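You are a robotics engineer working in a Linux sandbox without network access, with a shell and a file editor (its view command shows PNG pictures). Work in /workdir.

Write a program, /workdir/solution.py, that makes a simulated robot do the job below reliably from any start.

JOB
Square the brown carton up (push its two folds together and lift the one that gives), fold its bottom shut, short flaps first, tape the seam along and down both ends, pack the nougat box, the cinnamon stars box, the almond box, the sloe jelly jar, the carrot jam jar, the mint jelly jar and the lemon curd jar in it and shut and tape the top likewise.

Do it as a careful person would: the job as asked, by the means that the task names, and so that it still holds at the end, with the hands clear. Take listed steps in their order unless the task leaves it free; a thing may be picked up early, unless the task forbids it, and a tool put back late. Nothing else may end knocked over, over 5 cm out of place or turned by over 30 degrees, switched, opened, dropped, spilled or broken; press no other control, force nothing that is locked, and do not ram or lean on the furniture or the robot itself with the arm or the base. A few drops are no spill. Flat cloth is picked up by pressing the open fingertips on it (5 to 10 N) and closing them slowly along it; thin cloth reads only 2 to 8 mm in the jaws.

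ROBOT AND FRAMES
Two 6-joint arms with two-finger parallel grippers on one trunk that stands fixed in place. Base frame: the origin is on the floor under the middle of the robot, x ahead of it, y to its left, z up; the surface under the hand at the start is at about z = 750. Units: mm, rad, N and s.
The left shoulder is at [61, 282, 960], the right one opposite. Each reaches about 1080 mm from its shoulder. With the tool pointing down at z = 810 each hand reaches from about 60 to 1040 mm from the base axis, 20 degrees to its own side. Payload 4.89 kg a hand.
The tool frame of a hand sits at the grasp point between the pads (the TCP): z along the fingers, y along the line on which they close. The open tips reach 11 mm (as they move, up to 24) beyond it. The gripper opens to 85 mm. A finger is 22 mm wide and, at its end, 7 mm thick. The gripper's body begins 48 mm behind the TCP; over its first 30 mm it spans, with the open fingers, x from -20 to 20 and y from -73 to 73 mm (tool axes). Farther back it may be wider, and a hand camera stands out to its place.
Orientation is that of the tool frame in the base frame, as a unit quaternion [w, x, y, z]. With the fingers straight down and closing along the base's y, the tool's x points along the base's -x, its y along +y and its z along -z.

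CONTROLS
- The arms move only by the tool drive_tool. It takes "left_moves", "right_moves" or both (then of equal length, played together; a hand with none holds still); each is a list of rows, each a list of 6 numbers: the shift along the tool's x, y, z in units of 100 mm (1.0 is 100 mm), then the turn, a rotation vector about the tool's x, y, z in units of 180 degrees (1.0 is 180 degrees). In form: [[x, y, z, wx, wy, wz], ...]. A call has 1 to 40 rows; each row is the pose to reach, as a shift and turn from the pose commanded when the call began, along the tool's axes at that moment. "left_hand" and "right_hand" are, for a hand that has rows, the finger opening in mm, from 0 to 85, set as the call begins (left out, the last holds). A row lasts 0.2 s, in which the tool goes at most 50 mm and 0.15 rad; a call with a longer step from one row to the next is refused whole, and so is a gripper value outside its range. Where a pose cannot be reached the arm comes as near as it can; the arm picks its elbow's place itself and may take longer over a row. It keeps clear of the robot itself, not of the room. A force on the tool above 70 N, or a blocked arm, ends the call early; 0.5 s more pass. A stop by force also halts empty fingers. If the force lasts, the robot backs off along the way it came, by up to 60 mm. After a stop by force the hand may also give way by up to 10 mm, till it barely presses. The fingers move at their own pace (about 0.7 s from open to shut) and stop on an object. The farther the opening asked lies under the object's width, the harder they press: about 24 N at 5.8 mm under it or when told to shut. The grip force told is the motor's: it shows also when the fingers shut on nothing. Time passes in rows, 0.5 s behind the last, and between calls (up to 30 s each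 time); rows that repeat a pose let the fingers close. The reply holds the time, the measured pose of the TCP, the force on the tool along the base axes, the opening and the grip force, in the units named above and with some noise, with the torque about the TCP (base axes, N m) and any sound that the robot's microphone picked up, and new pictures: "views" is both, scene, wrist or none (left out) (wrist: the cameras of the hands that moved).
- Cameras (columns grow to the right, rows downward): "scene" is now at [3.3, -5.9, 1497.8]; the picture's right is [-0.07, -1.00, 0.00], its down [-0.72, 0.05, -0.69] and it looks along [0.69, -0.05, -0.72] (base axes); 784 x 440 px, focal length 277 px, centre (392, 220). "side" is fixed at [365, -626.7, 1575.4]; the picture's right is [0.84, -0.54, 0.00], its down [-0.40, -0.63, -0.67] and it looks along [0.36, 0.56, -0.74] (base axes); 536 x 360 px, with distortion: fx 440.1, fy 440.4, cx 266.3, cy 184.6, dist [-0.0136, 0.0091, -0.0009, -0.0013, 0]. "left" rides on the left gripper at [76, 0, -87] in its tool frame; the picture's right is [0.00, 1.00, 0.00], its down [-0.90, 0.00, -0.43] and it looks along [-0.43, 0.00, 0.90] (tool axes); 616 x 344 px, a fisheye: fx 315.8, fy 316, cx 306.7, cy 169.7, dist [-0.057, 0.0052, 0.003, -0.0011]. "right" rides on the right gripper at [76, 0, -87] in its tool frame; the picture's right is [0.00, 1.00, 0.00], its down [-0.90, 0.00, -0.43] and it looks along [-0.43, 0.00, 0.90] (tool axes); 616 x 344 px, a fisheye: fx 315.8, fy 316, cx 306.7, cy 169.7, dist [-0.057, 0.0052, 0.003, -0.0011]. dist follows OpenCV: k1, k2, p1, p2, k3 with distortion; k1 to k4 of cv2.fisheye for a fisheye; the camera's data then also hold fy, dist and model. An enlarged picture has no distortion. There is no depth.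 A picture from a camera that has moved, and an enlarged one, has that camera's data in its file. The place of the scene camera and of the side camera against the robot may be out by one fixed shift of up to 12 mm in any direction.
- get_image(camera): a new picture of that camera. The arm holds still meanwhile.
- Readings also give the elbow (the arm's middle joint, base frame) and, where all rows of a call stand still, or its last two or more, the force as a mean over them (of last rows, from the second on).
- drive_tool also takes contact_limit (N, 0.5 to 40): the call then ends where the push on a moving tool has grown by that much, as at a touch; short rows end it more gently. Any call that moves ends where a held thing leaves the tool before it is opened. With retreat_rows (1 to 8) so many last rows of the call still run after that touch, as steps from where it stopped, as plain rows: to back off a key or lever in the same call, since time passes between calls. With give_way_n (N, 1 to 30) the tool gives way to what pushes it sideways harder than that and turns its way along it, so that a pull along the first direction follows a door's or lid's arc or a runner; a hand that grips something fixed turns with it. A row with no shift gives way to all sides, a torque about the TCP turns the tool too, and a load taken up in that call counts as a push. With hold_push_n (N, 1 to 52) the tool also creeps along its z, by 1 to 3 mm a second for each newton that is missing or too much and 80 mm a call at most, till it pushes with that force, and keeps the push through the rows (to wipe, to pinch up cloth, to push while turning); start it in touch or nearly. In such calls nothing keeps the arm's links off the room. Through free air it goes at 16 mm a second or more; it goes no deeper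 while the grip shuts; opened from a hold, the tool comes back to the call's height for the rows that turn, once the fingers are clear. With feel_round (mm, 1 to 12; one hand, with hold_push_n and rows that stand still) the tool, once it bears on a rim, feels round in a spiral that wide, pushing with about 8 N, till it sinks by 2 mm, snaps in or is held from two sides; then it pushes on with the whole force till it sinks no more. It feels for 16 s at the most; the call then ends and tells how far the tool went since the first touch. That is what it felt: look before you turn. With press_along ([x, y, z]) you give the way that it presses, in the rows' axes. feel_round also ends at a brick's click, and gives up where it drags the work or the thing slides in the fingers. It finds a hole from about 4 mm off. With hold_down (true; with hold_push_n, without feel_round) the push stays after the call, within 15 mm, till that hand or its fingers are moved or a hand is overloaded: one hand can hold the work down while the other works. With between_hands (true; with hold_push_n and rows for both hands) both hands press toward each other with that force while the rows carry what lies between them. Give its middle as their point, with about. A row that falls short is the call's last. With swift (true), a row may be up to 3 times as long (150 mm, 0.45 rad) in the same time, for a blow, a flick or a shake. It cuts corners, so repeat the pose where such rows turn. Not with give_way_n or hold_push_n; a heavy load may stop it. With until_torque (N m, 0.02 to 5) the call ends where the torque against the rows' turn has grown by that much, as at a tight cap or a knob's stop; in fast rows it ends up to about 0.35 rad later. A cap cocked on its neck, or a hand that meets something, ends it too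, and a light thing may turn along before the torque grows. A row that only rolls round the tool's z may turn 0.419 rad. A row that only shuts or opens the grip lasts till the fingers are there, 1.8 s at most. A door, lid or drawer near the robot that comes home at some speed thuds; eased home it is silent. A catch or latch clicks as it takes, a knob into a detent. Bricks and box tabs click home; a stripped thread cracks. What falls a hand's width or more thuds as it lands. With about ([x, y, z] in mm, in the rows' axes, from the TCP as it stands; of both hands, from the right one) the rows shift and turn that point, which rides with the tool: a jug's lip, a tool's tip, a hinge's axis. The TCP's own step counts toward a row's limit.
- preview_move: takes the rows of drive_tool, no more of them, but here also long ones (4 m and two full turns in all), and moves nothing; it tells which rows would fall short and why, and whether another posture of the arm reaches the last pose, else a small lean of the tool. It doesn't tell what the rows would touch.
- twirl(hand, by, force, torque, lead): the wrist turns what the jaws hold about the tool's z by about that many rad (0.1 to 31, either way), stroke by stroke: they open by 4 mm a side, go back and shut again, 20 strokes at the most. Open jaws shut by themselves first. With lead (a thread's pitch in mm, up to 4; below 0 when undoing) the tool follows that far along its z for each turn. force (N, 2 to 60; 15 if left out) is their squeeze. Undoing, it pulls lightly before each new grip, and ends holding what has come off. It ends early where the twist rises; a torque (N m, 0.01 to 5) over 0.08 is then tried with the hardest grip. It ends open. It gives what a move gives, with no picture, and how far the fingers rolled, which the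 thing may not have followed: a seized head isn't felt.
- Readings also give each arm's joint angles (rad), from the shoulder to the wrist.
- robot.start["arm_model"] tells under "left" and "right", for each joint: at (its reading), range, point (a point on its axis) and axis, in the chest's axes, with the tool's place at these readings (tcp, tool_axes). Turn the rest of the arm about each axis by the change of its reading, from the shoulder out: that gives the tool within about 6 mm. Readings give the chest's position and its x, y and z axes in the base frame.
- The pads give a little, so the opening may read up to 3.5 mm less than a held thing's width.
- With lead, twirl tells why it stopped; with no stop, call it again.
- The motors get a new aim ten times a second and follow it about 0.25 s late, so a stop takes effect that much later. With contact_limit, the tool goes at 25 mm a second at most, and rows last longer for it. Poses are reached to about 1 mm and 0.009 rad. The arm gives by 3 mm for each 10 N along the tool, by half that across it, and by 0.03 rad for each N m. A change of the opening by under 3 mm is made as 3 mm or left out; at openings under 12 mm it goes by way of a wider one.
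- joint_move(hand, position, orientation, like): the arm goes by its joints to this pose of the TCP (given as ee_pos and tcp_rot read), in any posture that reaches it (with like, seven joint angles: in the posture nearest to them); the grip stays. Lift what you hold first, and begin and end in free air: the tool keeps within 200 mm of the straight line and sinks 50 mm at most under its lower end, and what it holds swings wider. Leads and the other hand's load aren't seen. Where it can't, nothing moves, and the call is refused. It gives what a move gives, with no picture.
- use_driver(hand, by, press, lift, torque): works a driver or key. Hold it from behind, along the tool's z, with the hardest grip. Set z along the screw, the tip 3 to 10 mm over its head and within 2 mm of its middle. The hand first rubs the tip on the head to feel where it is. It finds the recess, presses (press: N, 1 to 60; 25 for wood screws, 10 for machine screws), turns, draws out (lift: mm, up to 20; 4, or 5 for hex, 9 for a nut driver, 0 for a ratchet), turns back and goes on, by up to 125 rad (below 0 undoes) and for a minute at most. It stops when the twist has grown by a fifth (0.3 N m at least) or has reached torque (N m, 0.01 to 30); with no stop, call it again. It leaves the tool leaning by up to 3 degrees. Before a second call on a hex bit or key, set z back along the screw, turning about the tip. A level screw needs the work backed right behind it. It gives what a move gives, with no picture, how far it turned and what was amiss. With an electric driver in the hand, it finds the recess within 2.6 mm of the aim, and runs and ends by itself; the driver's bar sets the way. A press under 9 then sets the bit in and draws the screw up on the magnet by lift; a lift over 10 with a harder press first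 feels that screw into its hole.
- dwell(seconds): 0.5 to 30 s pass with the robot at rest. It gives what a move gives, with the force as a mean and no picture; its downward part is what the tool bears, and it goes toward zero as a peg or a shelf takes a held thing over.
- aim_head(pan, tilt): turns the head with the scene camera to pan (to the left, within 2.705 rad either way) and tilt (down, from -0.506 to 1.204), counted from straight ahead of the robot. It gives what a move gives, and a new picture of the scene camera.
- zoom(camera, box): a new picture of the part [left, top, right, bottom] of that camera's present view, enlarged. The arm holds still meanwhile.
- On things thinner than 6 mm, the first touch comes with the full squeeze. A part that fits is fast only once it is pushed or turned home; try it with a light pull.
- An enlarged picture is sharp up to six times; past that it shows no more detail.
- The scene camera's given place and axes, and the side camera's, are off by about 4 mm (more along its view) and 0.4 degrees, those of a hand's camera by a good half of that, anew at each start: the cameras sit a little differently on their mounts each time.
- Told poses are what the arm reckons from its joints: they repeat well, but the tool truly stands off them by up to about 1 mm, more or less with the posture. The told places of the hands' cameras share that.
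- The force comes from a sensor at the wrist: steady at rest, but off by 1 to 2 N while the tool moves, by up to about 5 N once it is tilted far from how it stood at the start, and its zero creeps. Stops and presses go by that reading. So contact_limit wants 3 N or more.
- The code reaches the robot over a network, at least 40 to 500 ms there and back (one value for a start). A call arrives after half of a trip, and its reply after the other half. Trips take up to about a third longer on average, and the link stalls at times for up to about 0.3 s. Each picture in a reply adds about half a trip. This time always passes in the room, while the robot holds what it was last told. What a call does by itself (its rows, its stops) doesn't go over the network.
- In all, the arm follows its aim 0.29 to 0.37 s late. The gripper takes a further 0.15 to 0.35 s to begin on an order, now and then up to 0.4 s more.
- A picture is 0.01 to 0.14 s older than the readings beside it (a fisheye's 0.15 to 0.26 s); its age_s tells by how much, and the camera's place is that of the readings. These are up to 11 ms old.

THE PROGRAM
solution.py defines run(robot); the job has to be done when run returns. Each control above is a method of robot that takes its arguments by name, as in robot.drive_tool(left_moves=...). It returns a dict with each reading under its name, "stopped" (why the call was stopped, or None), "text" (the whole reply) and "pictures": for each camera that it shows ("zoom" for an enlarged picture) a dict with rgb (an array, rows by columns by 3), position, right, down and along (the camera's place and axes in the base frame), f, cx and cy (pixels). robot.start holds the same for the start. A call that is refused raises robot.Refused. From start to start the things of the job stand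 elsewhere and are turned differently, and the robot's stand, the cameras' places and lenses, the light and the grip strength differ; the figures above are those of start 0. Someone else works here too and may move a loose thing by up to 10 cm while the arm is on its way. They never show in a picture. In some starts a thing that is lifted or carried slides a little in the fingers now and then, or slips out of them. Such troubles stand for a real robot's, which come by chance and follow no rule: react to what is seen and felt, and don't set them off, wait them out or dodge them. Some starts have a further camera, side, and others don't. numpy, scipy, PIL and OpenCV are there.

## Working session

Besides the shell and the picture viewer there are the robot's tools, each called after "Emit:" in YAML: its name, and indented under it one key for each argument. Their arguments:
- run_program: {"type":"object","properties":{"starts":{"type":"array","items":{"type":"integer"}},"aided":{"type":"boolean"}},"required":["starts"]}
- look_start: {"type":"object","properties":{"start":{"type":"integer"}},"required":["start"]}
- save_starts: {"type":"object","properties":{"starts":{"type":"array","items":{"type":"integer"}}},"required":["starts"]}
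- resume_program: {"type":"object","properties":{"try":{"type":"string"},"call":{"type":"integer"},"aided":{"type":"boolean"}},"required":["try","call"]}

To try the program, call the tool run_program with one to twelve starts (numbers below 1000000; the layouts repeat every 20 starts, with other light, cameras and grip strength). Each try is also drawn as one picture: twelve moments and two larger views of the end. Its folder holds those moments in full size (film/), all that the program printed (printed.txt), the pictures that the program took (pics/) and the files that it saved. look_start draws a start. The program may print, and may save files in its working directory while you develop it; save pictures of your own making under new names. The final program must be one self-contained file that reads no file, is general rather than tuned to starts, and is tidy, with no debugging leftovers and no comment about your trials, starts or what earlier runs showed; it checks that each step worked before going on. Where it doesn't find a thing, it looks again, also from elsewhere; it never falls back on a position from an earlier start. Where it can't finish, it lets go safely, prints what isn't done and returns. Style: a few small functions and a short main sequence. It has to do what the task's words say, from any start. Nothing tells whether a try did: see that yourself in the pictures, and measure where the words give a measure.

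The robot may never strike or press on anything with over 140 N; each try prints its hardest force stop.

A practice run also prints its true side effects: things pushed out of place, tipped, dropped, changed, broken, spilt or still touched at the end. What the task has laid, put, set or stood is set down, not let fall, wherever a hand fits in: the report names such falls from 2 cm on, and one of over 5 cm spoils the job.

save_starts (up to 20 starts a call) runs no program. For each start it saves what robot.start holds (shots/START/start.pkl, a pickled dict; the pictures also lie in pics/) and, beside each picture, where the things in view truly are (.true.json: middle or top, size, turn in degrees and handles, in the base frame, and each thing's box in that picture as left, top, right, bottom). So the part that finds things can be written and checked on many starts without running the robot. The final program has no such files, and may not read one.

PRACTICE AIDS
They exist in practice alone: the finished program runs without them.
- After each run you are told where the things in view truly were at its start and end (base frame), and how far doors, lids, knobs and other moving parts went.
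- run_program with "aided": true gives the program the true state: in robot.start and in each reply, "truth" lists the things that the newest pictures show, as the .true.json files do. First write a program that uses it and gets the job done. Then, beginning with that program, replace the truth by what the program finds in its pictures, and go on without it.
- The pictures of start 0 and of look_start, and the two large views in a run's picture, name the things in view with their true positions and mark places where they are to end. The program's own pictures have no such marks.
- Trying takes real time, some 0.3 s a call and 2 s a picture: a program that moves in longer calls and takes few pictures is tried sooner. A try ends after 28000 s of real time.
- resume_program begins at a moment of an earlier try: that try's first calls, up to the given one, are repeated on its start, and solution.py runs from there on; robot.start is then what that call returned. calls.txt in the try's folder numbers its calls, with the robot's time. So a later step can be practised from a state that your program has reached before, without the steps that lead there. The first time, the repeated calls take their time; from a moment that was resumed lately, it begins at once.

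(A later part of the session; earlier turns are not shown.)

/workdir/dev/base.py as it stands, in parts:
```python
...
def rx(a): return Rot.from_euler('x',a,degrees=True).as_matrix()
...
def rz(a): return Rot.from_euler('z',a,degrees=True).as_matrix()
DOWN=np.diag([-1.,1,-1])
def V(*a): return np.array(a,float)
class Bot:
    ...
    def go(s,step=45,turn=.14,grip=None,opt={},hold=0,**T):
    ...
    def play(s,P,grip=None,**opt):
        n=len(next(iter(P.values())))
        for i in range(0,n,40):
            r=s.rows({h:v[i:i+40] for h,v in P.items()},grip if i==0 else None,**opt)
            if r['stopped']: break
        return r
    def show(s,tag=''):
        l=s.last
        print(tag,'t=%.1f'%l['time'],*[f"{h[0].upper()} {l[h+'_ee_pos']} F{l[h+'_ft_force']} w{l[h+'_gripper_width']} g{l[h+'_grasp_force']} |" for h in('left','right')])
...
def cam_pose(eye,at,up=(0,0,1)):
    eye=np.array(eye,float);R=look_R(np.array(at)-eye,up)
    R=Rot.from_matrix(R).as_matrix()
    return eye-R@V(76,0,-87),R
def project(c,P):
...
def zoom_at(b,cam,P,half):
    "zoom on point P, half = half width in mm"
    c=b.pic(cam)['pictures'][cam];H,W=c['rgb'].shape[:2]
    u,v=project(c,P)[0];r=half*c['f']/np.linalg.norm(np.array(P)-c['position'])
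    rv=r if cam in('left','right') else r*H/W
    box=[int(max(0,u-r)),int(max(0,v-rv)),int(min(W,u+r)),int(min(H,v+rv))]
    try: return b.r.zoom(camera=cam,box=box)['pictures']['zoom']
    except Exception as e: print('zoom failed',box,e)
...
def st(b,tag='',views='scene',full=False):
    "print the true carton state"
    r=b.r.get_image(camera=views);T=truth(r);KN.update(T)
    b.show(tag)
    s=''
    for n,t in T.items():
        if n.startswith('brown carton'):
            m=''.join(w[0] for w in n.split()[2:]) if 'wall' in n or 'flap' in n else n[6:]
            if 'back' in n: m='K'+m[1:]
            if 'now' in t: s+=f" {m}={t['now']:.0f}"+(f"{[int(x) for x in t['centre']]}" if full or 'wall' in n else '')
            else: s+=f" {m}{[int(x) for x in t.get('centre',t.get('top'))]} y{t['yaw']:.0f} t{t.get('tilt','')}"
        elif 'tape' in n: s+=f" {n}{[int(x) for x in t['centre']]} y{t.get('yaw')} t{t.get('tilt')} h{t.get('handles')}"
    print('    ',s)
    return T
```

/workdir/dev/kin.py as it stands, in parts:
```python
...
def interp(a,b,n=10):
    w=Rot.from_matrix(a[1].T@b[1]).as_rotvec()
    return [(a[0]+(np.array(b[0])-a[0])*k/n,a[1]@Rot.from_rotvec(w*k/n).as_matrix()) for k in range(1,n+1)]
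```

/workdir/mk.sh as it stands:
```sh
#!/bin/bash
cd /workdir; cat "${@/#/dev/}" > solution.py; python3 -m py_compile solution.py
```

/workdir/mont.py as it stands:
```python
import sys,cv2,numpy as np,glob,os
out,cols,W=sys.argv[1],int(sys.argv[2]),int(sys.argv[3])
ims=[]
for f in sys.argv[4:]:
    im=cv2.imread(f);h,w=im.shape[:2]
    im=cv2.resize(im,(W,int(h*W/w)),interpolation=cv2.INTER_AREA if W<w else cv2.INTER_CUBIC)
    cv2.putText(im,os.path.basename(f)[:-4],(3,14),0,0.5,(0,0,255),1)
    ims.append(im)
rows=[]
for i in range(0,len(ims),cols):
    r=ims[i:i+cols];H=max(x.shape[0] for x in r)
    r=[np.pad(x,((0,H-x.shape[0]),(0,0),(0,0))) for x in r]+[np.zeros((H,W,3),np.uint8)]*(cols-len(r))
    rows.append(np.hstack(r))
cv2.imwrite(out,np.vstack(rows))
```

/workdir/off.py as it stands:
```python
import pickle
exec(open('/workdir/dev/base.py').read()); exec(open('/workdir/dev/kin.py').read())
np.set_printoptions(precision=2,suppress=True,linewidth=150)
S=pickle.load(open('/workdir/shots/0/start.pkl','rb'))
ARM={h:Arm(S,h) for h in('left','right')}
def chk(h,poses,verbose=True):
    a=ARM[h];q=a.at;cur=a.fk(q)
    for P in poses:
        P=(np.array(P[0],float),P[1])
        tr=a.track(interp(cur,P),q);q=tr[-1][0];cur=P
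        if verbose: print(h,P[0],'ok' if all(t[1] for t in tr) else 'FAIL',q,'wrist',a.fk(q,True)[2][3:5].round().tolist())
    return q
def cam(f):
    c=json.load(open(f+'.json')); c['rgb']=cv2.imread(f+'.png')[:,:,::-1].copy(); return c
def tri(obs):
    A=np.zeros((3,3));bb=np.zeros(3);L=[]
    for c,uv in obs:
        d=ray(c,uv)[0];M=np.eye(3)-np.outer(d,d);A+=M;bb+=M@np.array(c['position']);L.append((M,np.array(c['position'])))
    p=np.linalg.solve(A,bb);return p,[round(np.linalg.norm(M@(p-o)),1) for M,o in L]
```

Emit:
run_program:
  starts: [0]
  aided: true

```text
start 0: the program ran to its end; ended at 64 s after 30 calls; force stops 0; side effects: none; picture: runs/004_start0/film.png
truly, at the start (base frame, mm): nougat box middle [594.0, -335.0, 792.0], turned 165.0 degrees; brown carton inside top [613.0, 137.0, 838.0], turned -90.0 degrees; cinnamon stars box middle [753.0, -330.0, 792.0], turned -90.0 degrees; almond box middle [819.0, -330.0, 792.0], turned -90.0 degrees; sloe jelly jar middle [831.0, 365.0, 794.0], turned 56.0 degrees; carrot jam jar middle [630.0, 303.0, 794.0], turned -90.0 degrees; mint jelly jar middle [750.0, 404.0, 794.0], turned 24.0 degrees; lemon curd jar middle [631.0, 372.0, 794.0], turned -166.0 degrees; brown carton left bottom flap middle [574.0, 170.0, 770.0], turned to 0.2 degrees (shut 90.0, open 0.0); brown carton left wall middle [655.0, 170.0, 770.0], turned to 2.0 degrees (shut 90.0, open 0.0); brown carton front bottom flap middle [570.0, 138.0, 764.0], turned to -0.1 degrees (shut 90.0, open 0.0); brown carton left top flap middle [736.0, 170.0, 770.0], turned to 0.2 degrees (shut 90.0, open 0.0); brown carton front top flap middle [740.0, 138.0, 764.0], turned to -0.1 degrees (shut 90.0, open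 0.0); parcel work board middle [665.0, 20.0, 756.0], turned -90.0 degrees; brown carton back bottom flap middle [570.0, -7.0, 773.0], turned to 0.2 degrees (shut 90.0, open 0.0); brown carton back wall middle [655.0, -7.0, 773.0], turned to 178.0 degrees (shut 90.0, open 0.0)
truly, at the end (base frame, mm): nougat box middle [594.0, -335.0, 792.0], turned 165.0 degrees; brown carton inside top [616.0, 152.0, 838.0], turned -91.0 degrees; cinnamon stars box middle [753.0, -330.0, 792.0], turned -90.0 degrees; almond box middle [819.0, -330.0, 792.0], turned -90.0 degrees; sloe jelly jar middle [831.0, 365.0, 794.0], turned 56.0 degrees; carrot jam jar middle [630.0, 303.0, 794.0], turned -89.0 degrees; mint jelly jar middle [750.0, 404.0, 794.0], turned 24.0 degrees; lemon curd jar middle [631.0, 372.0, 794.0], turned -166.0 degrees; brown carton left wall middle [659.0, 184.0, 770.0], turned to 2.0 degrees (shut 90.0, open 0.0); brown carton left bottom flap middle [578.0, 186.0, 770.0], turned to 0.2 degrees (shut 90.0, open 0.0); brown carton front bottom flap middle [573.0, 153.0, 764.0], turned to 0.0 degrees (shut 90.0, open 0.0); brown carton left top flap middle [740.0, 183.0, 770.0], turned to 0.2 degrees (shut 90.0, open 0.0); brown carton front top flap middle [744.0, 150.0, 764.0], turned to -0.0 degrees (shut 90.0, open 0.0); brown carton right wall middle [656.0, -26.0, 766.0], turned to 2.0 degrees (shut 90.0, open 0.0); brown carton right bottom flap middle [575.0, -24.0, 766.0], turned to -0.1 degrees (shut 90.0, open 0.0); brown carton back wall middle [656.0, 7.0, 773.0], turned to 178.0 degrees (shut 90.0, open 0.0)
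truly, parts that move: brown carton left bottom flap turns from 90 (shut) to 0 (open) degrees: 0.2 at the start, 0.2 to 0.2 on the way, 0.2 at the end; brown carton left wall turns from 90 (shut) to 0 (open) degrees: 2 at the start, 2 to 2 on the way, 2 at the end; brown carton front bottom flap turns from 90 (shut) to 0 (open) degrees: -0.1 at the start, -0.1 to -0 on the way, 0 at the end; brown carton left top flap turns from 90 (shut) to 0 (open) degrees: 0.2 at the start, 0.2 to 0.2 on the way, 0.2 at the end; brown carton front top flap turns from 90 (shut) to 0 (open) degrees: -0.1 at the start, -0.1 to -0 on the way, -0 at the end; brown carton back bottom flap turns from 90 (shut) to 0 (open) degrees: 0.2 at the start, 0.2 to 0.2 on the way, 0.2 at the end; brown carton back wall turns from 90 (shut) to 0 (open) degrees: 178 at the start, 178 to 178 on the way, 178 at the end; brown carton right wall turns from 90 (shut) to 0 (open) degrees: 2 at the start, 2 to 2 on the way, 2 at the end
8] w0.0 g17.2 |
      carton inside[616, 152, 838] y-91 t lw=2[659, 184, 770] lbf=0 fbf=0 red tape gun[659, -204, 791] y3.0 t0 h[[566.0, -226.0, 791.0]] Kw=178[656, 7, 773] Kbf=0 ltf=0
10 t=23.9 L [621.7, 234.5, 809.6] F[-0.4, 0.2, 0.6] w0.0 g19.6 | R [621.3, -105.9, 807.8] F[0.0, -0.5, 0.3] w0.0 g16.8 |
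      carton inside[616, 152, 838] y-91 t lw=2[659, 184, 770] lbf=0 fbf=0 red tape gun[659, -204, 791] y3.0 t0 h[[566.0, -226.0, 791.0]] Kw=178[656, 7, 773] Kbf=0 ltf=0
20 t=27.4 L [621.7, 234.5, 809.7] F[-0.6, 0.1, 0.5] w0.0 g19.7 | R [621.6, -99.4, 832.3] F[-0.6, 0.0, -0.7] w0.0 g18.0 |
      carton inside[616, 152, 838] y-91 t lw=2[659, 184, 770] lbf=0 fbf=0 red tape gun[659, -204, 791] y3.0 t0 h[[566.0, -226.0, 791.0]] Kw=178[656, 7, 773] Kbf=0 ltf=0
30 t=30.8 L [621.7, 234.5, 809.6] F[-0.8, 0.3, 0.6] w0.0 g18.8 | R [621.2, -88.3, 855.3] F[-0.4, 0.5, 0.9] w0.0 g17.3 |
      carton inside[616, 152, 838] y-91 t lw=2[659, 184, 770] lbf=0 fbf=0 Kw=178[656, 7, 773] ltf=0 Kbf=0 red tape gun[659, -204, 791] y3.0 t0 h[[566.0, -226.0, 791.0]]
45 t=34.9 L [621.7, 234.5, 809.6] F[-0.3, 0.4, 0.5] w0.0 g18.8 | R [621.7, -65.9, 885.3] F[-0.5, -0.5, 1.3] w0.0 g17.8 |
      carton inside[616, 152, 838] y-91 t lw=2[659, 184, 770] lbf=0 fbf=0 ltf=0 Kw=178[656, 7, 773] Kbf=0 ftf=-0
60 t=38.9 L [621.7, 234.5, 809.6] F[-0.5, 0.4, 0.7] w0.0 g19.3 | R [621.4, -35.9, 907.7] F[-0.3, -0.5, -0.2] w0.0 g17.0 |
      carton inside[616, 152, 838] y-91 t lw=2[659, 184, 770] lbf=0 fbf=0 ltf=0 Kw=178[656, 7, 773] Kbf=0 ftf=-0
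75 t=43.0 L [621.7, 234.5, 809.6] F[-0.5, 0.1, 0.7] w0.0 g19.4 | R [621.7, -0.5, 922.4] F[0.0, -0.7, 0.4] w0.0 g17.6 |
      carton inside[616, 152, 838] y-91 t lw=2[659, 184, 770] lbf=0 fbf=0 ltf=0 Kw=178[656, 7, 773] ftf=-0 Kbf=0
90 t=47.1 L [621.7, 234.6, 809.6] F[-0.2, 0.4, 0.6] w0.0 g19.6 | R [621.4, 37.2, 927.6] F[-0.5, -0.4, 1.2] w0.0 g17.0 |
      carton inside[616, 152, 838] y-91 t lw=2[659, 184, 770] lbf=0 fbf=0 ltf=0 ftf=-0 Kw=178[656, 7, 773] Kbf=0
free t=51.3 L [621.7, 234.5, 809.6] F[-0.6, 0.1, 0.9] w0.0 g18.6 | R [621.7, -63.1, 928.0] F[-0.4, 0.0, 0.9] w0.0 g17.9 |
      carton inside[616, 152, 838] y-91 t lw=2[659, 184, 770] lbf=0 fbf=0 ltf=0 ftf=-0 rw=2[656, -26, 766] rbf=-0 Kw=178[656, 7, 773]
free t=51.3 L [621.7, 234.5, 809.6] F[-0.6, 0.1, 0.9] w0.0 g18.6 | R [621.7, -63.1, 928.0] F[-0.4, 0.0, 0.9] w0.0 g17.9 |
      carton inside[616, 152, 838] y-91 t lw=2[659, 184, 770] lbf=0 fbf=0 ltf=0 ftf=-0 rw=2[656, -26, 766] rbf=-0 Kw=178[656, 7, 773]
```

```bash
cd /workdir; head -12 runs/004_start0/printed.txt | cut -c1-300;  python3 mont.py v/a.png 3 520 $(ls runs/004_start0/film/* | sed -n '2,4p'); ls runs/004_start0/film runs/004_start0/pics | head -40
```

```text
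STOP stopped in row 3 (left hand): the force on the tool changed by as much as was asked; the commanded pose now lies on the row's line, as far along as the tool got
left t=6.3 L [623.3, 259.2, 808.1] F[0.1, -2.6, 5.5] w0.0 g19.4 | R [621.3, -135.0, 794.3] F[0.4, -0.3, 1.1] w0.0 g16.9 |
left t=8.0 L [622.2, 259.6, 809.4] F[0.0, -0.2, 0.7] w0.0 g19.3 | R [621.3, -135.0, 794.3] F[0.2, -0.2, 0.9] w0.0 g17.6 |
STOP stopped in row 7 (right hand): the force on the tool changed by as much as was asked; the commanded pose now lies on the row's line, as far along as the tool got
right t=10.3 L [622.3, 259.6, 809.5] F[0.4, -0.4, 0.4] w0.0 g19.2 | R [621.6, -134.8, 786.0] F[0.2, -0.2, 1.3] w0.0 g17.1 |
right t=11.9 L [622.3, 259.6, 809.5] F[0.0, -0.4, 0.5] w0.0 g18.9 | R [621.5, -134.9, 788.1] F[0.2, -0.5, 0.0] w0.0 g17.2 |
pressed t=18.0 L [621.7, 234.5, 809.6] F[-0.3, 0.4, 0.8] w0.0 g19.9 | R [621.3, -110.2, 787.8] F[-0.1, -0.6, 0.8] w0.0 g17.0 |
      carton inside[616, 152, 839] y-91 t lw=2[659, 184, 771] lbf=0 rw=2[656, -26, 766] rbf=-0 fbf=-0 red tape gun[659, -204, 791] y3.0 t0 h[[566.0, -226.0, 791.0]] Kw=178[656, 6, 772] Kbf=0
5 t=21.1 L [621.7, 234.5, 809.6] F[-0.6, 0.3, 0.7] w0.0 g19.4 | R [621.7, -107.5, 795.8] F[0.9, -0.8, 0.8] w0.0 g17.2 |
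      carton inside[616, 152, 838] y-91 t lw=2[659, 184, 770] lbf=0 fbf=0 red tape gun[659, -204, 791] y3.0 t0 h[[566.0, -226.0, 791.0]] Kw=178[656, 7, 773] Kbf=0 ltf=0
10 t=23.9 L [621.7, 234.5, 809.6] F[-0.4, 0.2, 0.6] w0.0 g19.6 | R [621.3, -105.9, 807.8] F[0.0, -0.5, 0.3] w0.0 g16.8 |
      carton inside[616, 152, 838] y-91 t lw=2[659, 184, 770] lbf=0 fbf=0 red tape gun[659, -204, 791] y3.0 t0 h[[566.0, -226.0, 791.0]] Kw=178[656, 7, 773] Kbf=0 ltf=0
runs/004_start0/film:
00_0s.png
01_6s.png
02_18s.png
03_18s.png
04_24s.png
05_28s.png
06_35s.png
07_39s.png
08_47s.png
09_52s.png
10_63s.png
11_64s.png

runs/004_start0/pics:
000_left.json
000_left.png
000_right.json
000_right.png
000_scene.json
000_scene.png
000_side.json
000_side.png
011_scene.json
011_scene.png
012_side.json
012_side.png
014_scene.json
014_scene.png
016_scene.json
016_scene.png
018_scene.json
018_scene.png
020_scene.json
020_scene.png
022_scene.json
022_scene.png
024_scene.json
024_scene.png
026_scene.json
```

View /workdir/runs/004_start0/film.png

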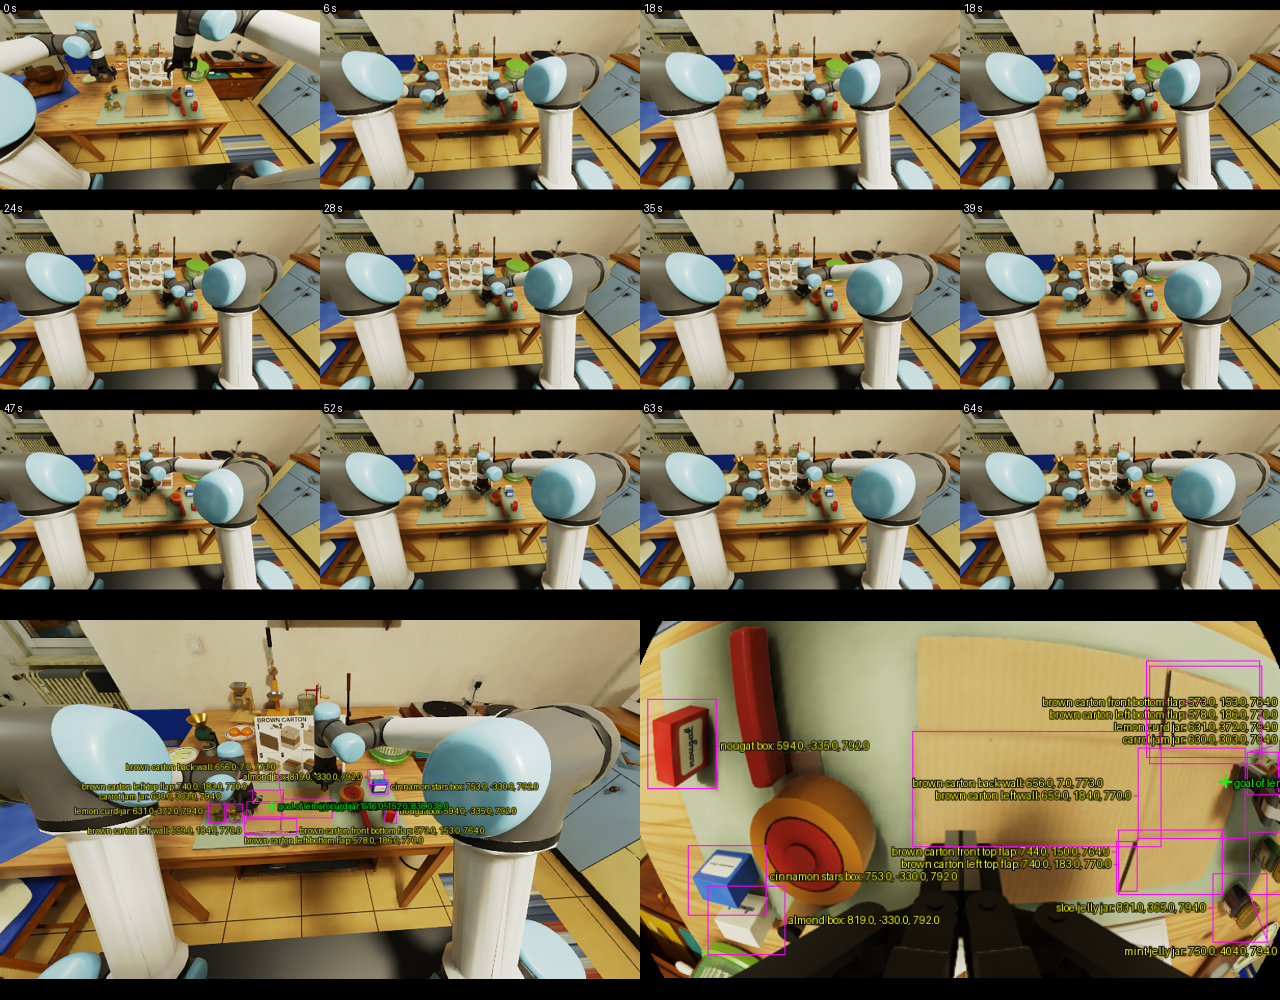

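```bash
cd /workdir; cat > dev/e1.py <<'E'
def run(robot):
    b=Bot(robot)
    b.go(right=([600,-100,1000],DOWN),left=([600,350,1100],DOWN),grip={'right':0})
    L=cam_pose([600,200,1060],[600,-100,1000],(0,0,1))
    L=cam_pose([600,200,1060],[600,-100,1110],(0,0,-1))
    b.go(left=L);b.show()
    zoom_at(b,'left',[600,-100,1080],120)
    b.go(right=([600,-100,1000],rz(90)@DOWN));b.show()
    zoom_at(b,'left',[600,-100,1080],120)
    b.go(right=([600,-100,1000],rz(90)@DOWN),grip={'right':85},hold=6);b.show()
    zoom_at(b,'left',[600,-100,1080],120)
    b.go(right=([600,-100,1000],rz(90)@DOWN),grip={'right':40},hold=6);b.show()
    zoom_at(b,'left',[600,-100,1080],120)
E
./mk.sh base.py e1.py; python3 - <<'E'
exec(open('/workdir/off.py').read())
chk('left',[([600,350,1100],DOWN),cam_pose([600,200,1060],[600,-100,1110],(0,0,-1))])
chk('left',[([600,350,1100],DOWN),cam_pose([500,180,1060],[600,-100,1060],(0,0,-1))])
chk('left',[([600,350,1100],DOWN),cam_pose([450,130,1060],[600,-100,1060],(0,0,-1))])
chk('left',[([600,350,1100],DOWN),cam_pose([450,130,1060],[600,-100,1060],(0,0,1))])
E
```

```text
left [ 600.  350. 1100.] ok [-0.12  0.09  1.59  1.68  1.57 -0.12] wrist [[486.0, 464.0, 1342.0], [501.0, 338.0, 1342.0]]
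left [ 600.     95.39 1109.01] ok [-0.08  0.2   1.83  1.77  0.29 -1.85] wrist [[494.0, 447.0, 1202.0], [504.0, 320.0, 1202.0]]
left [ 600.  350. 1100.] ok [-0.12  0.09  1.59  1.68  1.57 -0.12] wrist [[486.0, 464.0, 1342.0], [501.0, 338.0, 1342.0]]
left [ 537.42   75.24 1091.14] ok [ 0.01  0.05  2.21  2.89  0.56 -0.86] wrist [[385.0, 409.0, 1136.0], [383.0, 282.0, 1136.0]]
left [ 600.  350. 1100.] ok [-0.12  0.09  1.59  1.68  1.57 -0.12] wrist [[486.0, 464.0, 1342.0], [501.0, 338.0, 1342.0]]
left [ 510.77   36.82 1091.14] ok [ 0.19  0.06  2.28  3.31  0.86 -0.42] wrist [[360.0, 355.0, 1113.0], [336.0, 230.0, 1113.0]]
left [ 600.  350. 1100.] ok [-0.12  0.09  1.59  1.68  1.57 -0.12] wrist [[486.0, 464.0, 1342.0], [501.0, 338.0, 1342.0]]
left [ 510.77   36.82 1028.86] FAIL [ 0.19  0.9   2.02 -1.19  0.86 -2.72] wrist [[471.0, 334.0, 842.0], [447.0, 209.0, 842.0]]
```

```bash
cd /workdir; cat > dev/e1.py <<'E'
def run(robot):
    b=Bot(robot)
    b.go(right=([600,-100,1000],rz(32)@DOWN),left=([500,350,1100],DOWN),grip={'right':0})
    b.go(left=cam_pose([400,220,1050],[600,-100,1010],(0,0,-1)));b.show()
    zoom_at(b,'left',[600,-100,1070],115)
    b.go(right=([600,-100,1000],rz(-58)@DOWN));b.show()
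    zoom_at(b,'left',[600,-100,1070],115)
    b.go(right=([600,-100,1000],rz(-58)@DOWN),grip={'right':85},hold=6);b.show()
    zoom_at(b,'left',[600,-100,1070],115)
    b.go(right=([600,-100,1000],rz(-58)@DOWN),grip={'right':40},hold=6);b.show()
    zoom_at(b,'left',[600,-100,1070],115)
    b.go(left=([500,350,1100],DOWN))
    RR=rz(90)@DOWN;RL=rz(-90)@DOWN
    b.go(right=([520,-135,850],RR),left=([520,262,860],RL),grip={'left':0,'right':0},hold=3)
    b.go(right=([522,-135,788],RR),left=([522,262,788],RL),step=10,opt=dict(contact_limit=4))
    b.go(right=(b.cmd['right'][0]+V(0,18,0),RR),left=(b.cmd['left'][0]-V(0,18,0),RL),step=1,opt=dict(contact_limit=10))
    st(b,'pressed')
    robot.get_image(camera='side')
    p0=b.cmd['right'][0].copy()
    for a in(5,10,20,30,45,60,75,90):
        t=np.radians(a)
        b.go(right=(p0+V(0,145*(np.cos(np.radians(2))-np.cos(t))+2,145*(np.sin(t)-np.sin(np.radians(2)))),RR),step=4,hold=2)
        st(b,a)
    robot.get_image(camera='side')
    b.go(right=(b.cmd['right'][0]-V(0,100,0),RR),step=10)
    st(b,'free')
    robot.dwell(seconds=10)
    st(b,'free')
E
sed -i "s/    r=b.r.get_image(camera=views);T=truth(r);KN.update(T)/    r=b.r.get_image(camera=views);T=truth(r);KN.update(T)/; s/        elif 'tape' in n: s+=/        elif 'tape' in n and full: s+=/" dev/base.py
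./mk.sh base.py e1.py; python3 - <<'E'
exec(open('/workdir/off.py').read())
chk('left',[([500,350,1100],DOWN),cam_pose([400,220,1050],[600,-100,1010],(0,0,-1))])
E
```

```text
left [ 500.  350. 1100.] ok [-0.15 -0.15  1.82  1.67  1.57 -0.15] wrist [[382.0, 461.0, 1342.0], [401.0, 335.0, 1342.0]]
left [ 460.37  123.41 1069.24] ok [-0.04 -0.24  2.47  2.9   0.74 -0.75] wrist [[268.0, 422.0, 1133.0], [273.0, 295.0, 1133.0]]
```

Emit:
run_program:
  starts: [3]
  aided: true

```text
start 3: the program ran to its end; ended at 71 s after 40 calls; force stops 3, the hardest at 79 N; side effects: none; picture: runs/005_start3/film.png
truly, at the start (base frame, mm): brown carton middle [555.0, 137.0, 764.0], turned -90.0 degrees; nougat box middle [554.0, -358.0, 792.0], turned 146.0 degrees; brown carton inside top [513.0, 137.0, 838.0], turned -90.0 degrees; cinnamon stars box middle [653.0, -330.0, 792.0], turned -90.0 degrees; almond box middle [715.0, -362.0, 792.0], turned 73.0 degrees; sloe jelly jar middle [574.0, 397.0, 794.0], turned 143.0 degrees; carrot jam jar middle [469.0, 359.0, 794.0], turned 117.0 degrees; mint jelly jar middle [706.0, 366.0, 794.0], turned 158.0 degrees; lemon curd jar middle [692.0, 292.0, 794.0], turned -84.0 degrees; red tape gun middle [558.0, -204.0, 791.0], turned 3.0 degrees; brown carton back wall middle [555.0, -8.0, 773.0], turned to 178.0 degrees (shut 90.0, open 0.0); brown carton back bottom flap middle [470.0, -7.0, 773.0], turned to 0.0 degrees (shut 90.0, open 0.0); brown carton back top flap middle [640.0, -8.0, 773.0], turned to 0.0 degrees (shut 90.0, open 0.0); brown carton left top flap middle [636.0, 170.0, 770.0], turned to 0.0 degrees (shut 90.0, open 0.0); parcel work board middle [565.0, 20.0, 756.0], turned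 -90.0 degrees; brown carton left wall middle [555.0, 170.0, 770.0], turned to 2.0 degrees (shut 90.0, open 0.0)
truly, at the end (base frame, mm): nougat box middle [554.0, -358.0, 792.0], turned 146.0 degrees; brown carton inside top [517.0, 184.0, 838.0], turned -89.0 degrees; cinnamon stars box middle [653.0, -330.0, 792.0], turned -90.0 degrees; almond box middle [715.0, -362.0, 792.0], turned 73.0 degrees; sloe jelly jar middle [574.0, 397.0, 794.0], turned 143.0 degrees; carrot jam jar middle [469.0, 359.0, 794.0], turned 117.0 degrees; mint jelly jar middle [706.0, 366.0, 794.0], turned 158.0 degrees; lemon curd jar middle [700.0, 304.0, 794.0], turned -94.0 degrees; brown carton left wall middle [558.0, 218.0, 770.0], turned to 2.0 degrees (shut 90.0, open 0.0); brown carton left bottom flap middle [477.0, 216.0, 770.0], turned to 0.1 degrees (shut 90.0, open 0.0); brown carton front bottom flap middle [474.0, 183.0, 764.0], turned to -0.0 degrees (shut 90.0, open 0.0); brown carton left top flap middle [639.0, 220.0, 770.0], turned to 0.2 degrees (shut 90.0, open 0.0); brown carton front top flap middle [644.0, 188.0, 764.0], turned to -0.0 degrees (shut 90.0, open 0.0); red tape gun middle [558.0, -204.0, 791.0], turned 3.0 degrees; brown carton right wall middle [563.0, 8.0, 766.0], turned to 2.0 degrees (shut 90.0, open 0.0); brown carton right bottom flap middle [482.0, 6.0, 766.0], turned to -0.0 degrees (shut 90.0, open 0.0)
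truly, parts that move: brown carton back wall turns from 90 (shut) to 0 (open) degrees: 178 at the start, 178 to 178 on the way, 178 at the end; brown carton back bottom flap turns from 90 (shut) to 0 (open) degrees: 0 at the start, 0 to 0 on the way, 0 at the end; brown carton back top flap turns from 90 (shut) to 0 (open) degrees: 0 at the start, 0 to 0 on the way, 0 at the end; brown carton left top flap turns from 90 (shut) to 0 (open) degrees: 0 at the start, 0 to 0.2 on the way, 0.2 at the end; brown carton left wall turns from 90 (shut) to 0 (open) degrees: 2 at the start, 2 to 2 on the way, 2 at the end; brown carton front top flap turns from 90 (shut) to 0 (open) degrees: -0 at the start, -0.3 to -0 on the way, -0 at the end; brown carton left bottom flap turns from 90 (shut) to 0 (open) degrees: 0 at the start, 0 to 0.1 on the way, 0.1 at the end; brown carton front bottom flap turns from 90 (shut) to 0 (open) degrees: -0 at the start, -0 to -0 on the way, -0 at the end
   carton inside[513, 143, 844] y-90 t lw=2[555, 171, 774] lbf=0 Kw=178[555, -6, 787] fbf=0 Kbf=0 ltf=0
20 t=40.1 L [522.3, 255.5, 787.9] F[-0.6, 12.3, -0.1] w0.0 g23.2 | R [522.4, -118.0, 832.7] F[-0.3, -13.3, 1.7] w0.0 g22.5 |
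      carton inside[513, 150, 851] y-90 t lw=2[555, 174, 779] lbf=0 Kw=178[555, -2, 804] fbf=0 Kbf=0 ltf=0
30 t=43.1 L [522.4, 258.5, 787.8] F[-0.7, 22.4, -0.2] w0.0 g23.0 | R [523.3, -110.8, 856.6] F[-0.3, -24.5, 4.5] w0.0 g23.5 |
      carton inside[513, 159, 857] y-90 t lw=2[555, 178, 784] lbf=0 Kw=178[556, 4, 821] fbf=0 Kbf=0 ltf=0 ftf=-0
45 t=46.6 L [522.3, 264.7, 787.8] F[-0.6, 42.7, 0.0] w0.0 g22.8 | R [524.0, -95.2, 890.6] F[-0.8, -49.1, 14.1] w0.0 g22.9 |
      carton inside[514, 175, 865] y-90 t lw=2[556, 187, 791] lbf=0 fbf=0 Kw=178[556, 18, 844] Kbf=0 ltf=0 ftf=-0
STOP stopped in row 7 (right hand): the force on the tool passed its limit at 73 N (the readings are from after the stop); the commanded pose is now the measured one
60 t=49.0 L [522.6, 269.6, 788.0] F[0.2, 3.2, 0.1] w0.0 g23.3 | R [524.8, -85.0, 906.5] F[-0.1, -4.3, 1.2] w0.0 g23.0 |
      carton inside[514, 185, 869] y-90 t lw=2[556, 193, 794] lbf=0 fbf=0 Kw=178[557, 26, 855] Kbf=0 ltf=0 ftf=-0 Ktf=0
STOP stopped in row 14 (right hand): the force on the tool passed its limit at 75 N (the readings are from after the stop); the commanded pose is now the measured one
75 t=52.6 L [522.6, 285.8, 788.6] F[0.0, 3.7, -0.3] w0.0 g23.3 | R [528.3, -59.7, 926.0] F[-0.5, -5.0, 1.3] w0.0 g23.3 |
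      carton inside[515, 208, 873] y-89 t lw=2[557, 212, 798] lbf=0 fbf=0 Kw=178[560, 50, 869] Kbf=0 ltf=0 ftf=-0 Ktf=0
STOP stopped in row 13 (right hand): the force on the tool passed its limit at 79 N (the readings are from after the stop); the commanded pose is now the measured one
90 t=56.0 L [522.6, 301.5, 788.3] F[-0.5, 5.0, 2.4] w0.0 g22.8 | R [529.5, -37.2, 938.3] F[-0.1, -4.2, 1.8] w0.0 g22.8 |
      carton inside[515, 228, 875] y-89 t lw=2[557, 230, 800] lbf=0 rbf=-0 fbf=-0 Kw=178[561, 70, 878] Kbf=0 ltf=0 ftf=-0
free t=59.5 L [523.0, 300.3, 788.0] F[0.0, 0.2, -0.1] w0.0 g27.1 | R [529.0, -136.7, 937.8] F[0.0, -0.9, 0.3] w0.0 g26.5 |
      carton inside[517, 184, 838] y-89 t lw=2[558, 218, 770] lbf=0 fbf=-0 ltf=0 ftf=-0 Kw=178[563, 41, 773]
free t=59.5 L [523.0, 300.3, 788.0] F[0.0, 0.2, -0.1] w0.0 g27.1 | R [529.0, -136.7, 937.8] F[0.0, -0.9, 0.3] w0.0 g26.5 |
      carton inside[517, 184, 838] y-89 t lw=2[558, 218, 770] lbf=0 fbf=-0 ltf=0 ftf=-0 Kw=178[563, 41, 773]
```

```bash
cd /workdir; sed -n 5,12p runs/005_start3/printed.txt | cut -c1-200; python3 - <<'E'
exec(open('/workdir/off.py').read())
import glob
ims=[]
for f,a in zip(sorted(glob.glob('runs/005_start3/pics/*zoom.png')),(32,-58,-58,-58)):
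    c=cam(f[:-4]);R=rz(a)@DOWN;ax=R[:,0] if a==32 else R[:,1]
    s=2.0
    U,W=np.meshgrid(np.arange(-110,110,1/s),np.arange(-190,40,1/s))
    P=V(600,-100,1000)+U[...,None]*ax+W[...,None]*R[:,2]
    uv=project(c,P.reshape(-1,3)).reshape(*U.shape,2).astype('f')
    im=cv2.remap(c['rgb'][:,:,::-1],uv[...,0],uv[...,1],1)
    im=(255*(im/255)**.6).astype('uint8')
    for u in range(-100,101,20):
        cv2.line(im,(int((u+110)*s),0),(int((u+110)*s),999),(0,0,255) if u==0 else (0,200,0),1);cv2.putText(im,str(u),(int((u+110)*s),455),0,.35,(255,0,0))
    for w in range(-180,40,20):
        cv2.line(im,(0,int((w+190)*s)),(999,int((w+190)*s)),(0,0,255) if w==0 else (0,200,0),1);cv2.putText(im,str(w),(0,int((w+190)*s)),0,.35,(255,0,0))
    ims.append(im)
cv2.imwrite('v/a.png',np.hstack(ims))
E
```

```text
STOP stopped in row 16 (left hand): the force on the tool changed by as much as was asked; the commanded pose now lies on the row's line, as far along as the tool got
pressed t=32.6 L [522.1, 252.1, 788.1] F[-0.1, 1.4, -0.3] w0.0 g22.6 | R [522.4, -124.9, 788.0] F[0.0, -2.8, 0.9] w0.0 g22.9 |
      carton inside[513, 137, 838] y-90 t lw=2[555, 169, 770] lbf=0 Kw=178[555, -8, 773] Kbf=0 fbf=0 ltf=0
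5 t=34.8 L [522.3, 253.3, 787.8] F[-0.5, 5.2, 0.0] w0.0 g22.9 | R [522.5, -123.6, 795.6] F[-0.1, -6.2, 0.0] w0.0 g23.0 |
      carton inside[513, 139, 840] y-90 t lw=2[555, 171, 772] lbf=0 Kw=178[555, -7, 778] Kbf=0 fbf=0 ltf=0
10 t=37.2 L [522.1, 254.0, 787.7] F[-0.5, 7.3, -0.1] w0.0 g23.3 | R [522.4, -122.4, 808.2] F[0.3, -8.4, 0.3] w0.0 g23.0 |
      carton inside[513, 143, 844] y-90 t lw=2[555, 171, 774] lbf=0 Kw=178[555, -6, 787] fbf=0 Kbf=0 ltf=0
20 t=40.1 L [522.3, 255.5, 787.9] F[-0.6, 12.3, -0.1] w0.0 g23.2 | R [522.4, -118.0, 832.7] F[-0.3, -13.3, 1.7] w0.0 g22.5 |
```

View /workdir/v/a.png

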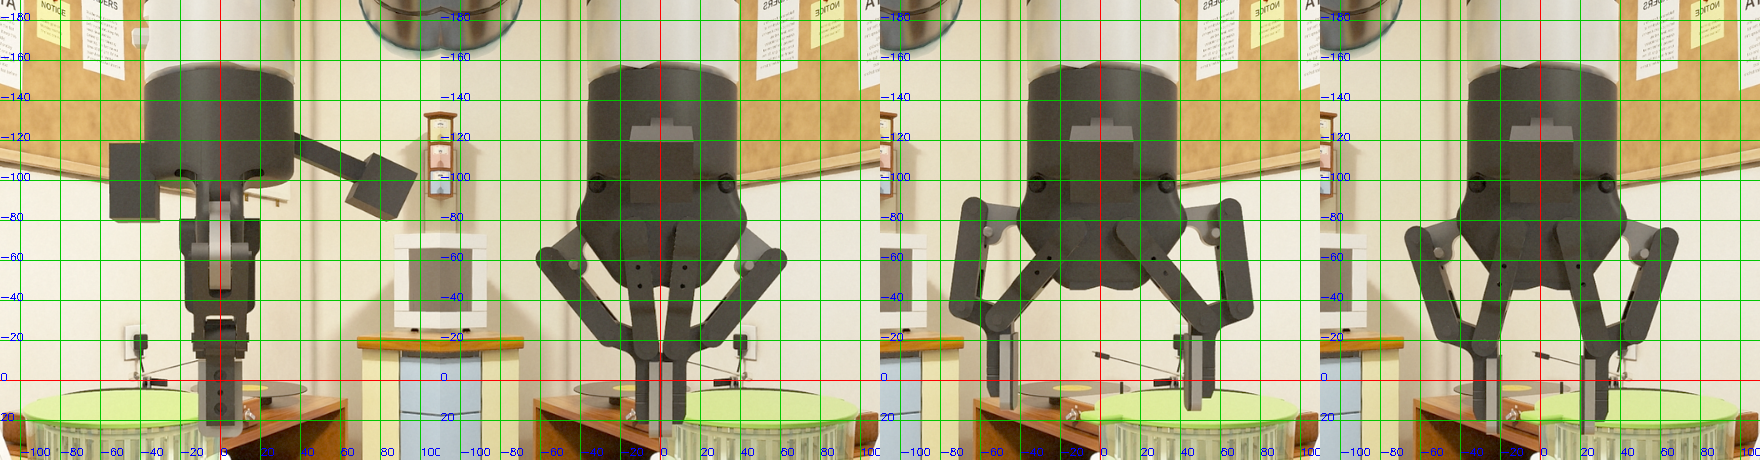

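```bash
cd /workdir; sed -i 's/{t\[.now.\]:.0f}/{t["now"]:.1f}/' dev/base.py; sed -i "s/s+=f\" {m}={t\[\"now\"\]:.1f}\"/s+=f\" {m}={t['now']:.1f}\"/" dev/base.py; cat > dev/e1.py <<'E'
def run(robot):
    b=Bot(robot)
    RR=rz(90)@DOWN;RL=rz(-90)@DOWN
    b.go(right=([555,-130,950],RR),left=([555,258,950],RL),grip={'left':0,'right':0})
    b.go(right=([555,-130,850],RR),left=([555,258,850],RL))
    b.go(right=([555,-130,788],RR),left=([555,258,788],RL),step=10)
    for d in(6,3,2,2):
        b.go(right=(b.cmd['right'][0]+V(0,d,0),RR),left=(b.cmd['left'][0]-V(0,d,0),RL),step=1,hold=2)
        st(b,'pressed')
    for d in(1,2,3,4,5,5):
        b.go(right=(b.cmd['right'][0]+V(0,0,d),RR),step=1,hold=2)
        st(b,d)
E
./mk.sh base.py e1.py
```

```text
(no output)
```

Emit:
run_program:
  starts: [3]
  aided: true

```text
start 3: the program ran to its end; ended at 29 s after 23 calls; force stops 0; side effects: pc carton is still touched; pc carton right is still touched; pc carton left is still touched; picture: runs/006_start3/film.png
truly, at the start (base frame, mm): brown carton middle [555.0, 137.0, 764.0], turned -90.0 degrees; nougat box middle [554.0, -358.0, 792.0], turned 146.0 degrees; brown carton inside top [513.0, 137.0, 838.0], turned -90.0 degrees; cinnamon stars box middle [653.0, -330.0, 792.0], turned -90.0 degrees; almond box middle [715.0, -362.0, 792.0], turned 73.0 degrees; sloe jelly jar middle [574.0, 397.0, 794.0], turned 143.0 degrees; carrot jam jar middle [469.0, 359.0, 794.0], turned 117.0 degrees; mint jelly jar middle [706.0, 366.0, 794.0], turned 158.0 degrees; lemon curd jar middle [692.0, 292.0, 794.0], turned -84.0 degrees; red tape gun middle [558.0, -204.0, 791.0], turned 3.0 degrees; brown carton back wall middle [555.0,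 -8.0, 773.0], turned to 178.0 degrees (shut 90.0, open 0.0); brown carton back bottom flap middle [470.0, -7.0, 773.0], turned to 0.0 degrees (shut 90.0, open 0.0); brown carton back top flap middle [640.0, -8.0, 773.0], turned to 0.0 degrees (shut 90.0, open 0.0); brown carton left top flap middle [636.0, 170.0, 770.0], turned to 0.0 degrees (shut 90.0, open 0.0); parcel work board middle [565.0, 20.0, 756.0], turned -90.0 degrees; brown carton left wall middle [555.0, 170.0, 770.0], turned to 2.0 degrees (shut 90.0, open 0.0)
truly, at the end (base frame, mm): brown carton middle [555.0, 136.0, 764.0], turned -90.0 degrees; nougat box middle [554.0, -358.0, 792.0], turned 146.0 degrees; brown carton inside top [513.0, 136.0, 838.0], turned -90.0 degrees; cinnamon stars box middle [653.0, -330.0, 792.0], turned -90.0 degrees; almond box middle [715.0, -362.0, 792.0], turned 73.0 degrees; sloe jelly jar middle [574.0, 397.0, 794.0], turned 143.0 degrees; carrot jam jar middle [469.0, 359.0, 794.0], turned 117.0 degrees; mint jelly jar middle [706.0, 366.0, 794.0], turned 158.0 degrees; lemon curd jar middle [692.0, 292.0, 794.0], turned -84.0 degrees; brown carton left wall middle [555.0, 170.0, 780.0], turned to 10.1 degrees (shut 90.0, open 0.0); brown carton right wall middle [555.0, -40.0, 776.0], turned to 10.1 degrees (shut 90.0, open 0.0); red tape gun middle [559.0, -212.0, 791.0], turned 3.0 degrees; brown carton left top flap middle [637.0, 170.0, 780.0], turned to 0.0 degrees (shut 90.0, open 0.0); brown carton left bottom flap middle [474.0, 170.0, 780.0], turned to 0.0 degrees (shut 90.0, open 0.0); brown carton back wall middle [555.0, -6.0, 793.0], turned to 169.9 degrees (shut 90.0, open 0.0); brown carton right bottom flap middle [474.0, -40.0, 776.0],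 turned to -0.0 degrees (shut 90.0, open 0.0)
truly, parts that move: brown carton back wall turns from 90 (shut) to 0 (open) degrees: 178 at the start, 169.9 to 178 on the way, 169.9 at the end; brown carton back bottom flap turns from 90 (shut) to 0 (open) degrees: 0 at the start, 0 to 0 on the way, 0 at the end; brown carton back top flap turns from 90 (shut) to 0 (open) degrees: 0 at the start, 0 to 0 on the way, 0 at the end; brown carton left top flap turns from 90 (shut) to 0 (open) degrees: 0 at the start, 0 to 0 on the way, 0 at the end; brown carton left wall turns from 90 (shut) to 0 (open) degrees: 2 at the start, 2 to 10.1 on the way, 10.1 at the end; brown carton left bottom flap turns from 90 (shut) to 0 (open) degrees: 0 at the start, 0 to 0 on the way, 0 at the end; brown carton right bottom flap turns from 90 (shut) to 0 (open) degrees: -0 at the start, -0 to -0 on the way, -0 at the end; brown carton right wall turns from 90 (shut) to 0 (open) degrees: 10.1 at the start, 10.1 to 10.1 on the way, 10.1 at the end
f=0.0 lbf=0.0 Kbf=0.0 Ktf=0.0
pressed t=11.5 L [555.3, 252.9, 787.9] F[-0.3, 10.5, -0.3] w0.0 g22.7 | R [555.8, -123.7, 787.8] F[0.0, -11.1, 1.0] w0.0 g23.0 |
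      carton[555, 138, 764] y-90 t0 carton inside[513, 138, 838] y-90 t lw=2.0[555, 170, 770] Kw=178.0[555, -7, 773] ltf=0.0 lbf=0.0 Kbf=0.0 Ktf=0.0
pressed t=13.4 L [555.6, 252.7, 788.0] F[-0.2, 16.3, 0.0] w0.0 g22.9 | R [556.0, -123.5, 787.9] F[-0.2, -17.9, 0.6] w0.0 g23.1 |
      carton[556, 138, 764] y-90 t0 carton inside[514, 138, 838] y-90 t lw=2.0[556, 170, 770] Kw=178.0[556, -7, 773] ltf=0.0 lbf=0.0 Kbf=0.0 Ktf=0.0
pressed t=15.4 L [555.5, 252.4, 788.2] F[0.0, 25.0, -0.1] w0.0 g22.7 | R [555.7, -123.4, 787.9] F[0.3, -26.0, 1.5] w0.0 g23.0 |
      carton[556, 138, 764] y-90 t0 carton inside[513, 138, 838] y-90 t lw=2.0[556, 170, 770] Kw=178.0[555, -7, 773] ltf=0.0 lbf=0.0 Kbf=0.0 Ktf=0.0
1 t=17.1 L [555.4, 252.2, 788.1] F[-0.4, 24.6, -0.1] w0.0 g23.2 | R [555.5, -123.9, 788.7] F[-0.2, -25.3, 0.8] w0.0 g23.0 |
      carton[555, 137, 764] y-90 t0 carton inside[513, 137, 838] y-90 t lw=2.3[555, 170, 771] Kw=177.7[555, -7, 773] ltf=0.0 lbf=0.0 Kbf=0.0 Ktf=0.0
2 t=19.1 L [555.3, 252.0, 788.2] F[0.2, 24.1, -0.1] w0.0 g23.1 | R [555.9, -123.7, 790.6] F[-0.1, -25.0, 0.0] w0.0 g22.7 |
      carton[556, 137, 764] y-90 t0 carton inside[513, 137, 838] y-90 t lw=3.1[556, 170, 772] Kw=176.9[556, -8, 775] ltf=0.0 lbf=0.0 Kbf=0.0 Ktf=0.0
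3 t=21.2 L [555.3, 251.9, 788.2] F[-0.5, 24.1, -0.2] w0.0 g23.3 | R [555.5, -123.6, 793.6] F[-0.2, -24.3, 0.4] w0.0 g23.3 |
      carton[555, 137, 764] y-90 t0 carton inside[513, 137, 838] y-90 t lw=4.2[555, 170, 773] ltf=0.0 Kw=175.8[555, -7, 778] lbf=0.0 Kbf=0.0 Ktf=0.0
4 t=23.6 L [555.3, 251.9, 788.2] F[-0.4, 23.6, 0.0] w0.0 g22.6 | R [555.3, -123.5, 797.5] F[0.0, -24.6, 0.0] w0.0 g22.6 |
      carton[555, 137, 764] y-90 t0 carton inside[513, 137, 838] y-90 t lw=5.8[555, 170, 775] ltf=0.0 lbf=0.0 Kw=174.2[555, -7, 782] rbf=-0.0 Kbf=0.0
5 t=26.1 L [555.3, 251.8, 788.2] F[0.1, 23.2, -0.3] w0.0 g23.1 | R [555.7, -122.9, 802.5] F[-0.9, -24.4, 0.5] w0.0 g23.1 |
      carton[555, 137, 764] y-90 t0 carton inside[513, 137, 838] y-90 t lw=7.8[555, 170, 777] ltf=0.0 lbf=0.0 Kw=172.2[556, -7, 787] rbf=-0.0 Kbf=0.0
5 t=28.7 L [555.4, 251.2, 788.2] F[-0.2, 22.0, 0.1] w0.0 g23.7 | R [555.6, -122.9, 808.2] F[-0.6, -23.3, 1.7] w0.0 g22.9 |
      carton[555, 136, 764] y-90 t0 carton inside[513, 136, 838] y-90 t lw=10.1[555, 170, 780] ltf=0.0 lbf=0.0 Kw=170.0[555, -6, 793] rbf=-0.0 Kbf=0.0
```

```bash
cd /workdir; cat > dev/e1.py <<'E'
def run(robot):
    b=Bot(robot)
    RR=rz(90)@DOWN;RL=rz(-90)@DOWN
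    b.go(right=([535,-127,950],RR),left=([535,258,950],RL),grip={'left':0,'right':0})
    b.go(right=([535,-127,850],RR),left=([535,258,850],RL))
    b.go(right=([535,-127,788],RR),left=([535,258,788],RL),step=10)
    b.go(right=([535,-117,788],RR),left=([535,248,788],RL),step=1,hold=2)
    st(b,'pressed')
    def Rp(a,sq):
        t=np.radians(a);tilt=rx(np.interp(a,[0,30,90,150],[0,0,30,70]))
        c=V(535,33-145*np.cos(t)-4*np.sin(t)+sq,766+145*np.sin(t)-4*np.cos(t)*min(1,a/30))
        R=tilt@RR
        return c-R@V(-11,0,17),R
    def Lp(a,sq):
        t=np.radians(a);R=rx(-np.interp(a,[0,50,100,150],[0,0,30,30]))@RL
        return V(535,243+4*np.sin(t)-sq,771)-R@V(-11,0,17),R
    a0=2
    for a in(10,30,60,45,30,60,90,75,60,45,90,100,85,70,55):
        A=np.linspace(a0,a,int(abs(a-a0)/2)+2)[1:];A=np.r_[A,a,a];sq=lambda a:np.interp(a,[0,10,30],[6,5,0])
        b.play({'right':[Rp(x,sq(x)) for x in A],'left':[Lp(x,sq(x)) for x in A]})
        st(b,a);a0=a
        if a==100: robot.get_image(camera='side')
E
./mk.sh base.py e1.py; sed -i "s/if 'now' in t: s+=.*/if 'now' in t: s+=(f\" {m}={t['now']:.0f}\" if full or abs(t['now'])>.9 else '')+(f\"{[int(x) for x in t['centre']]}\" if full or m=='lw' else '')/" dev/base.py; ./mk.sh base.py e1.py
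```

```text
(no output)
```

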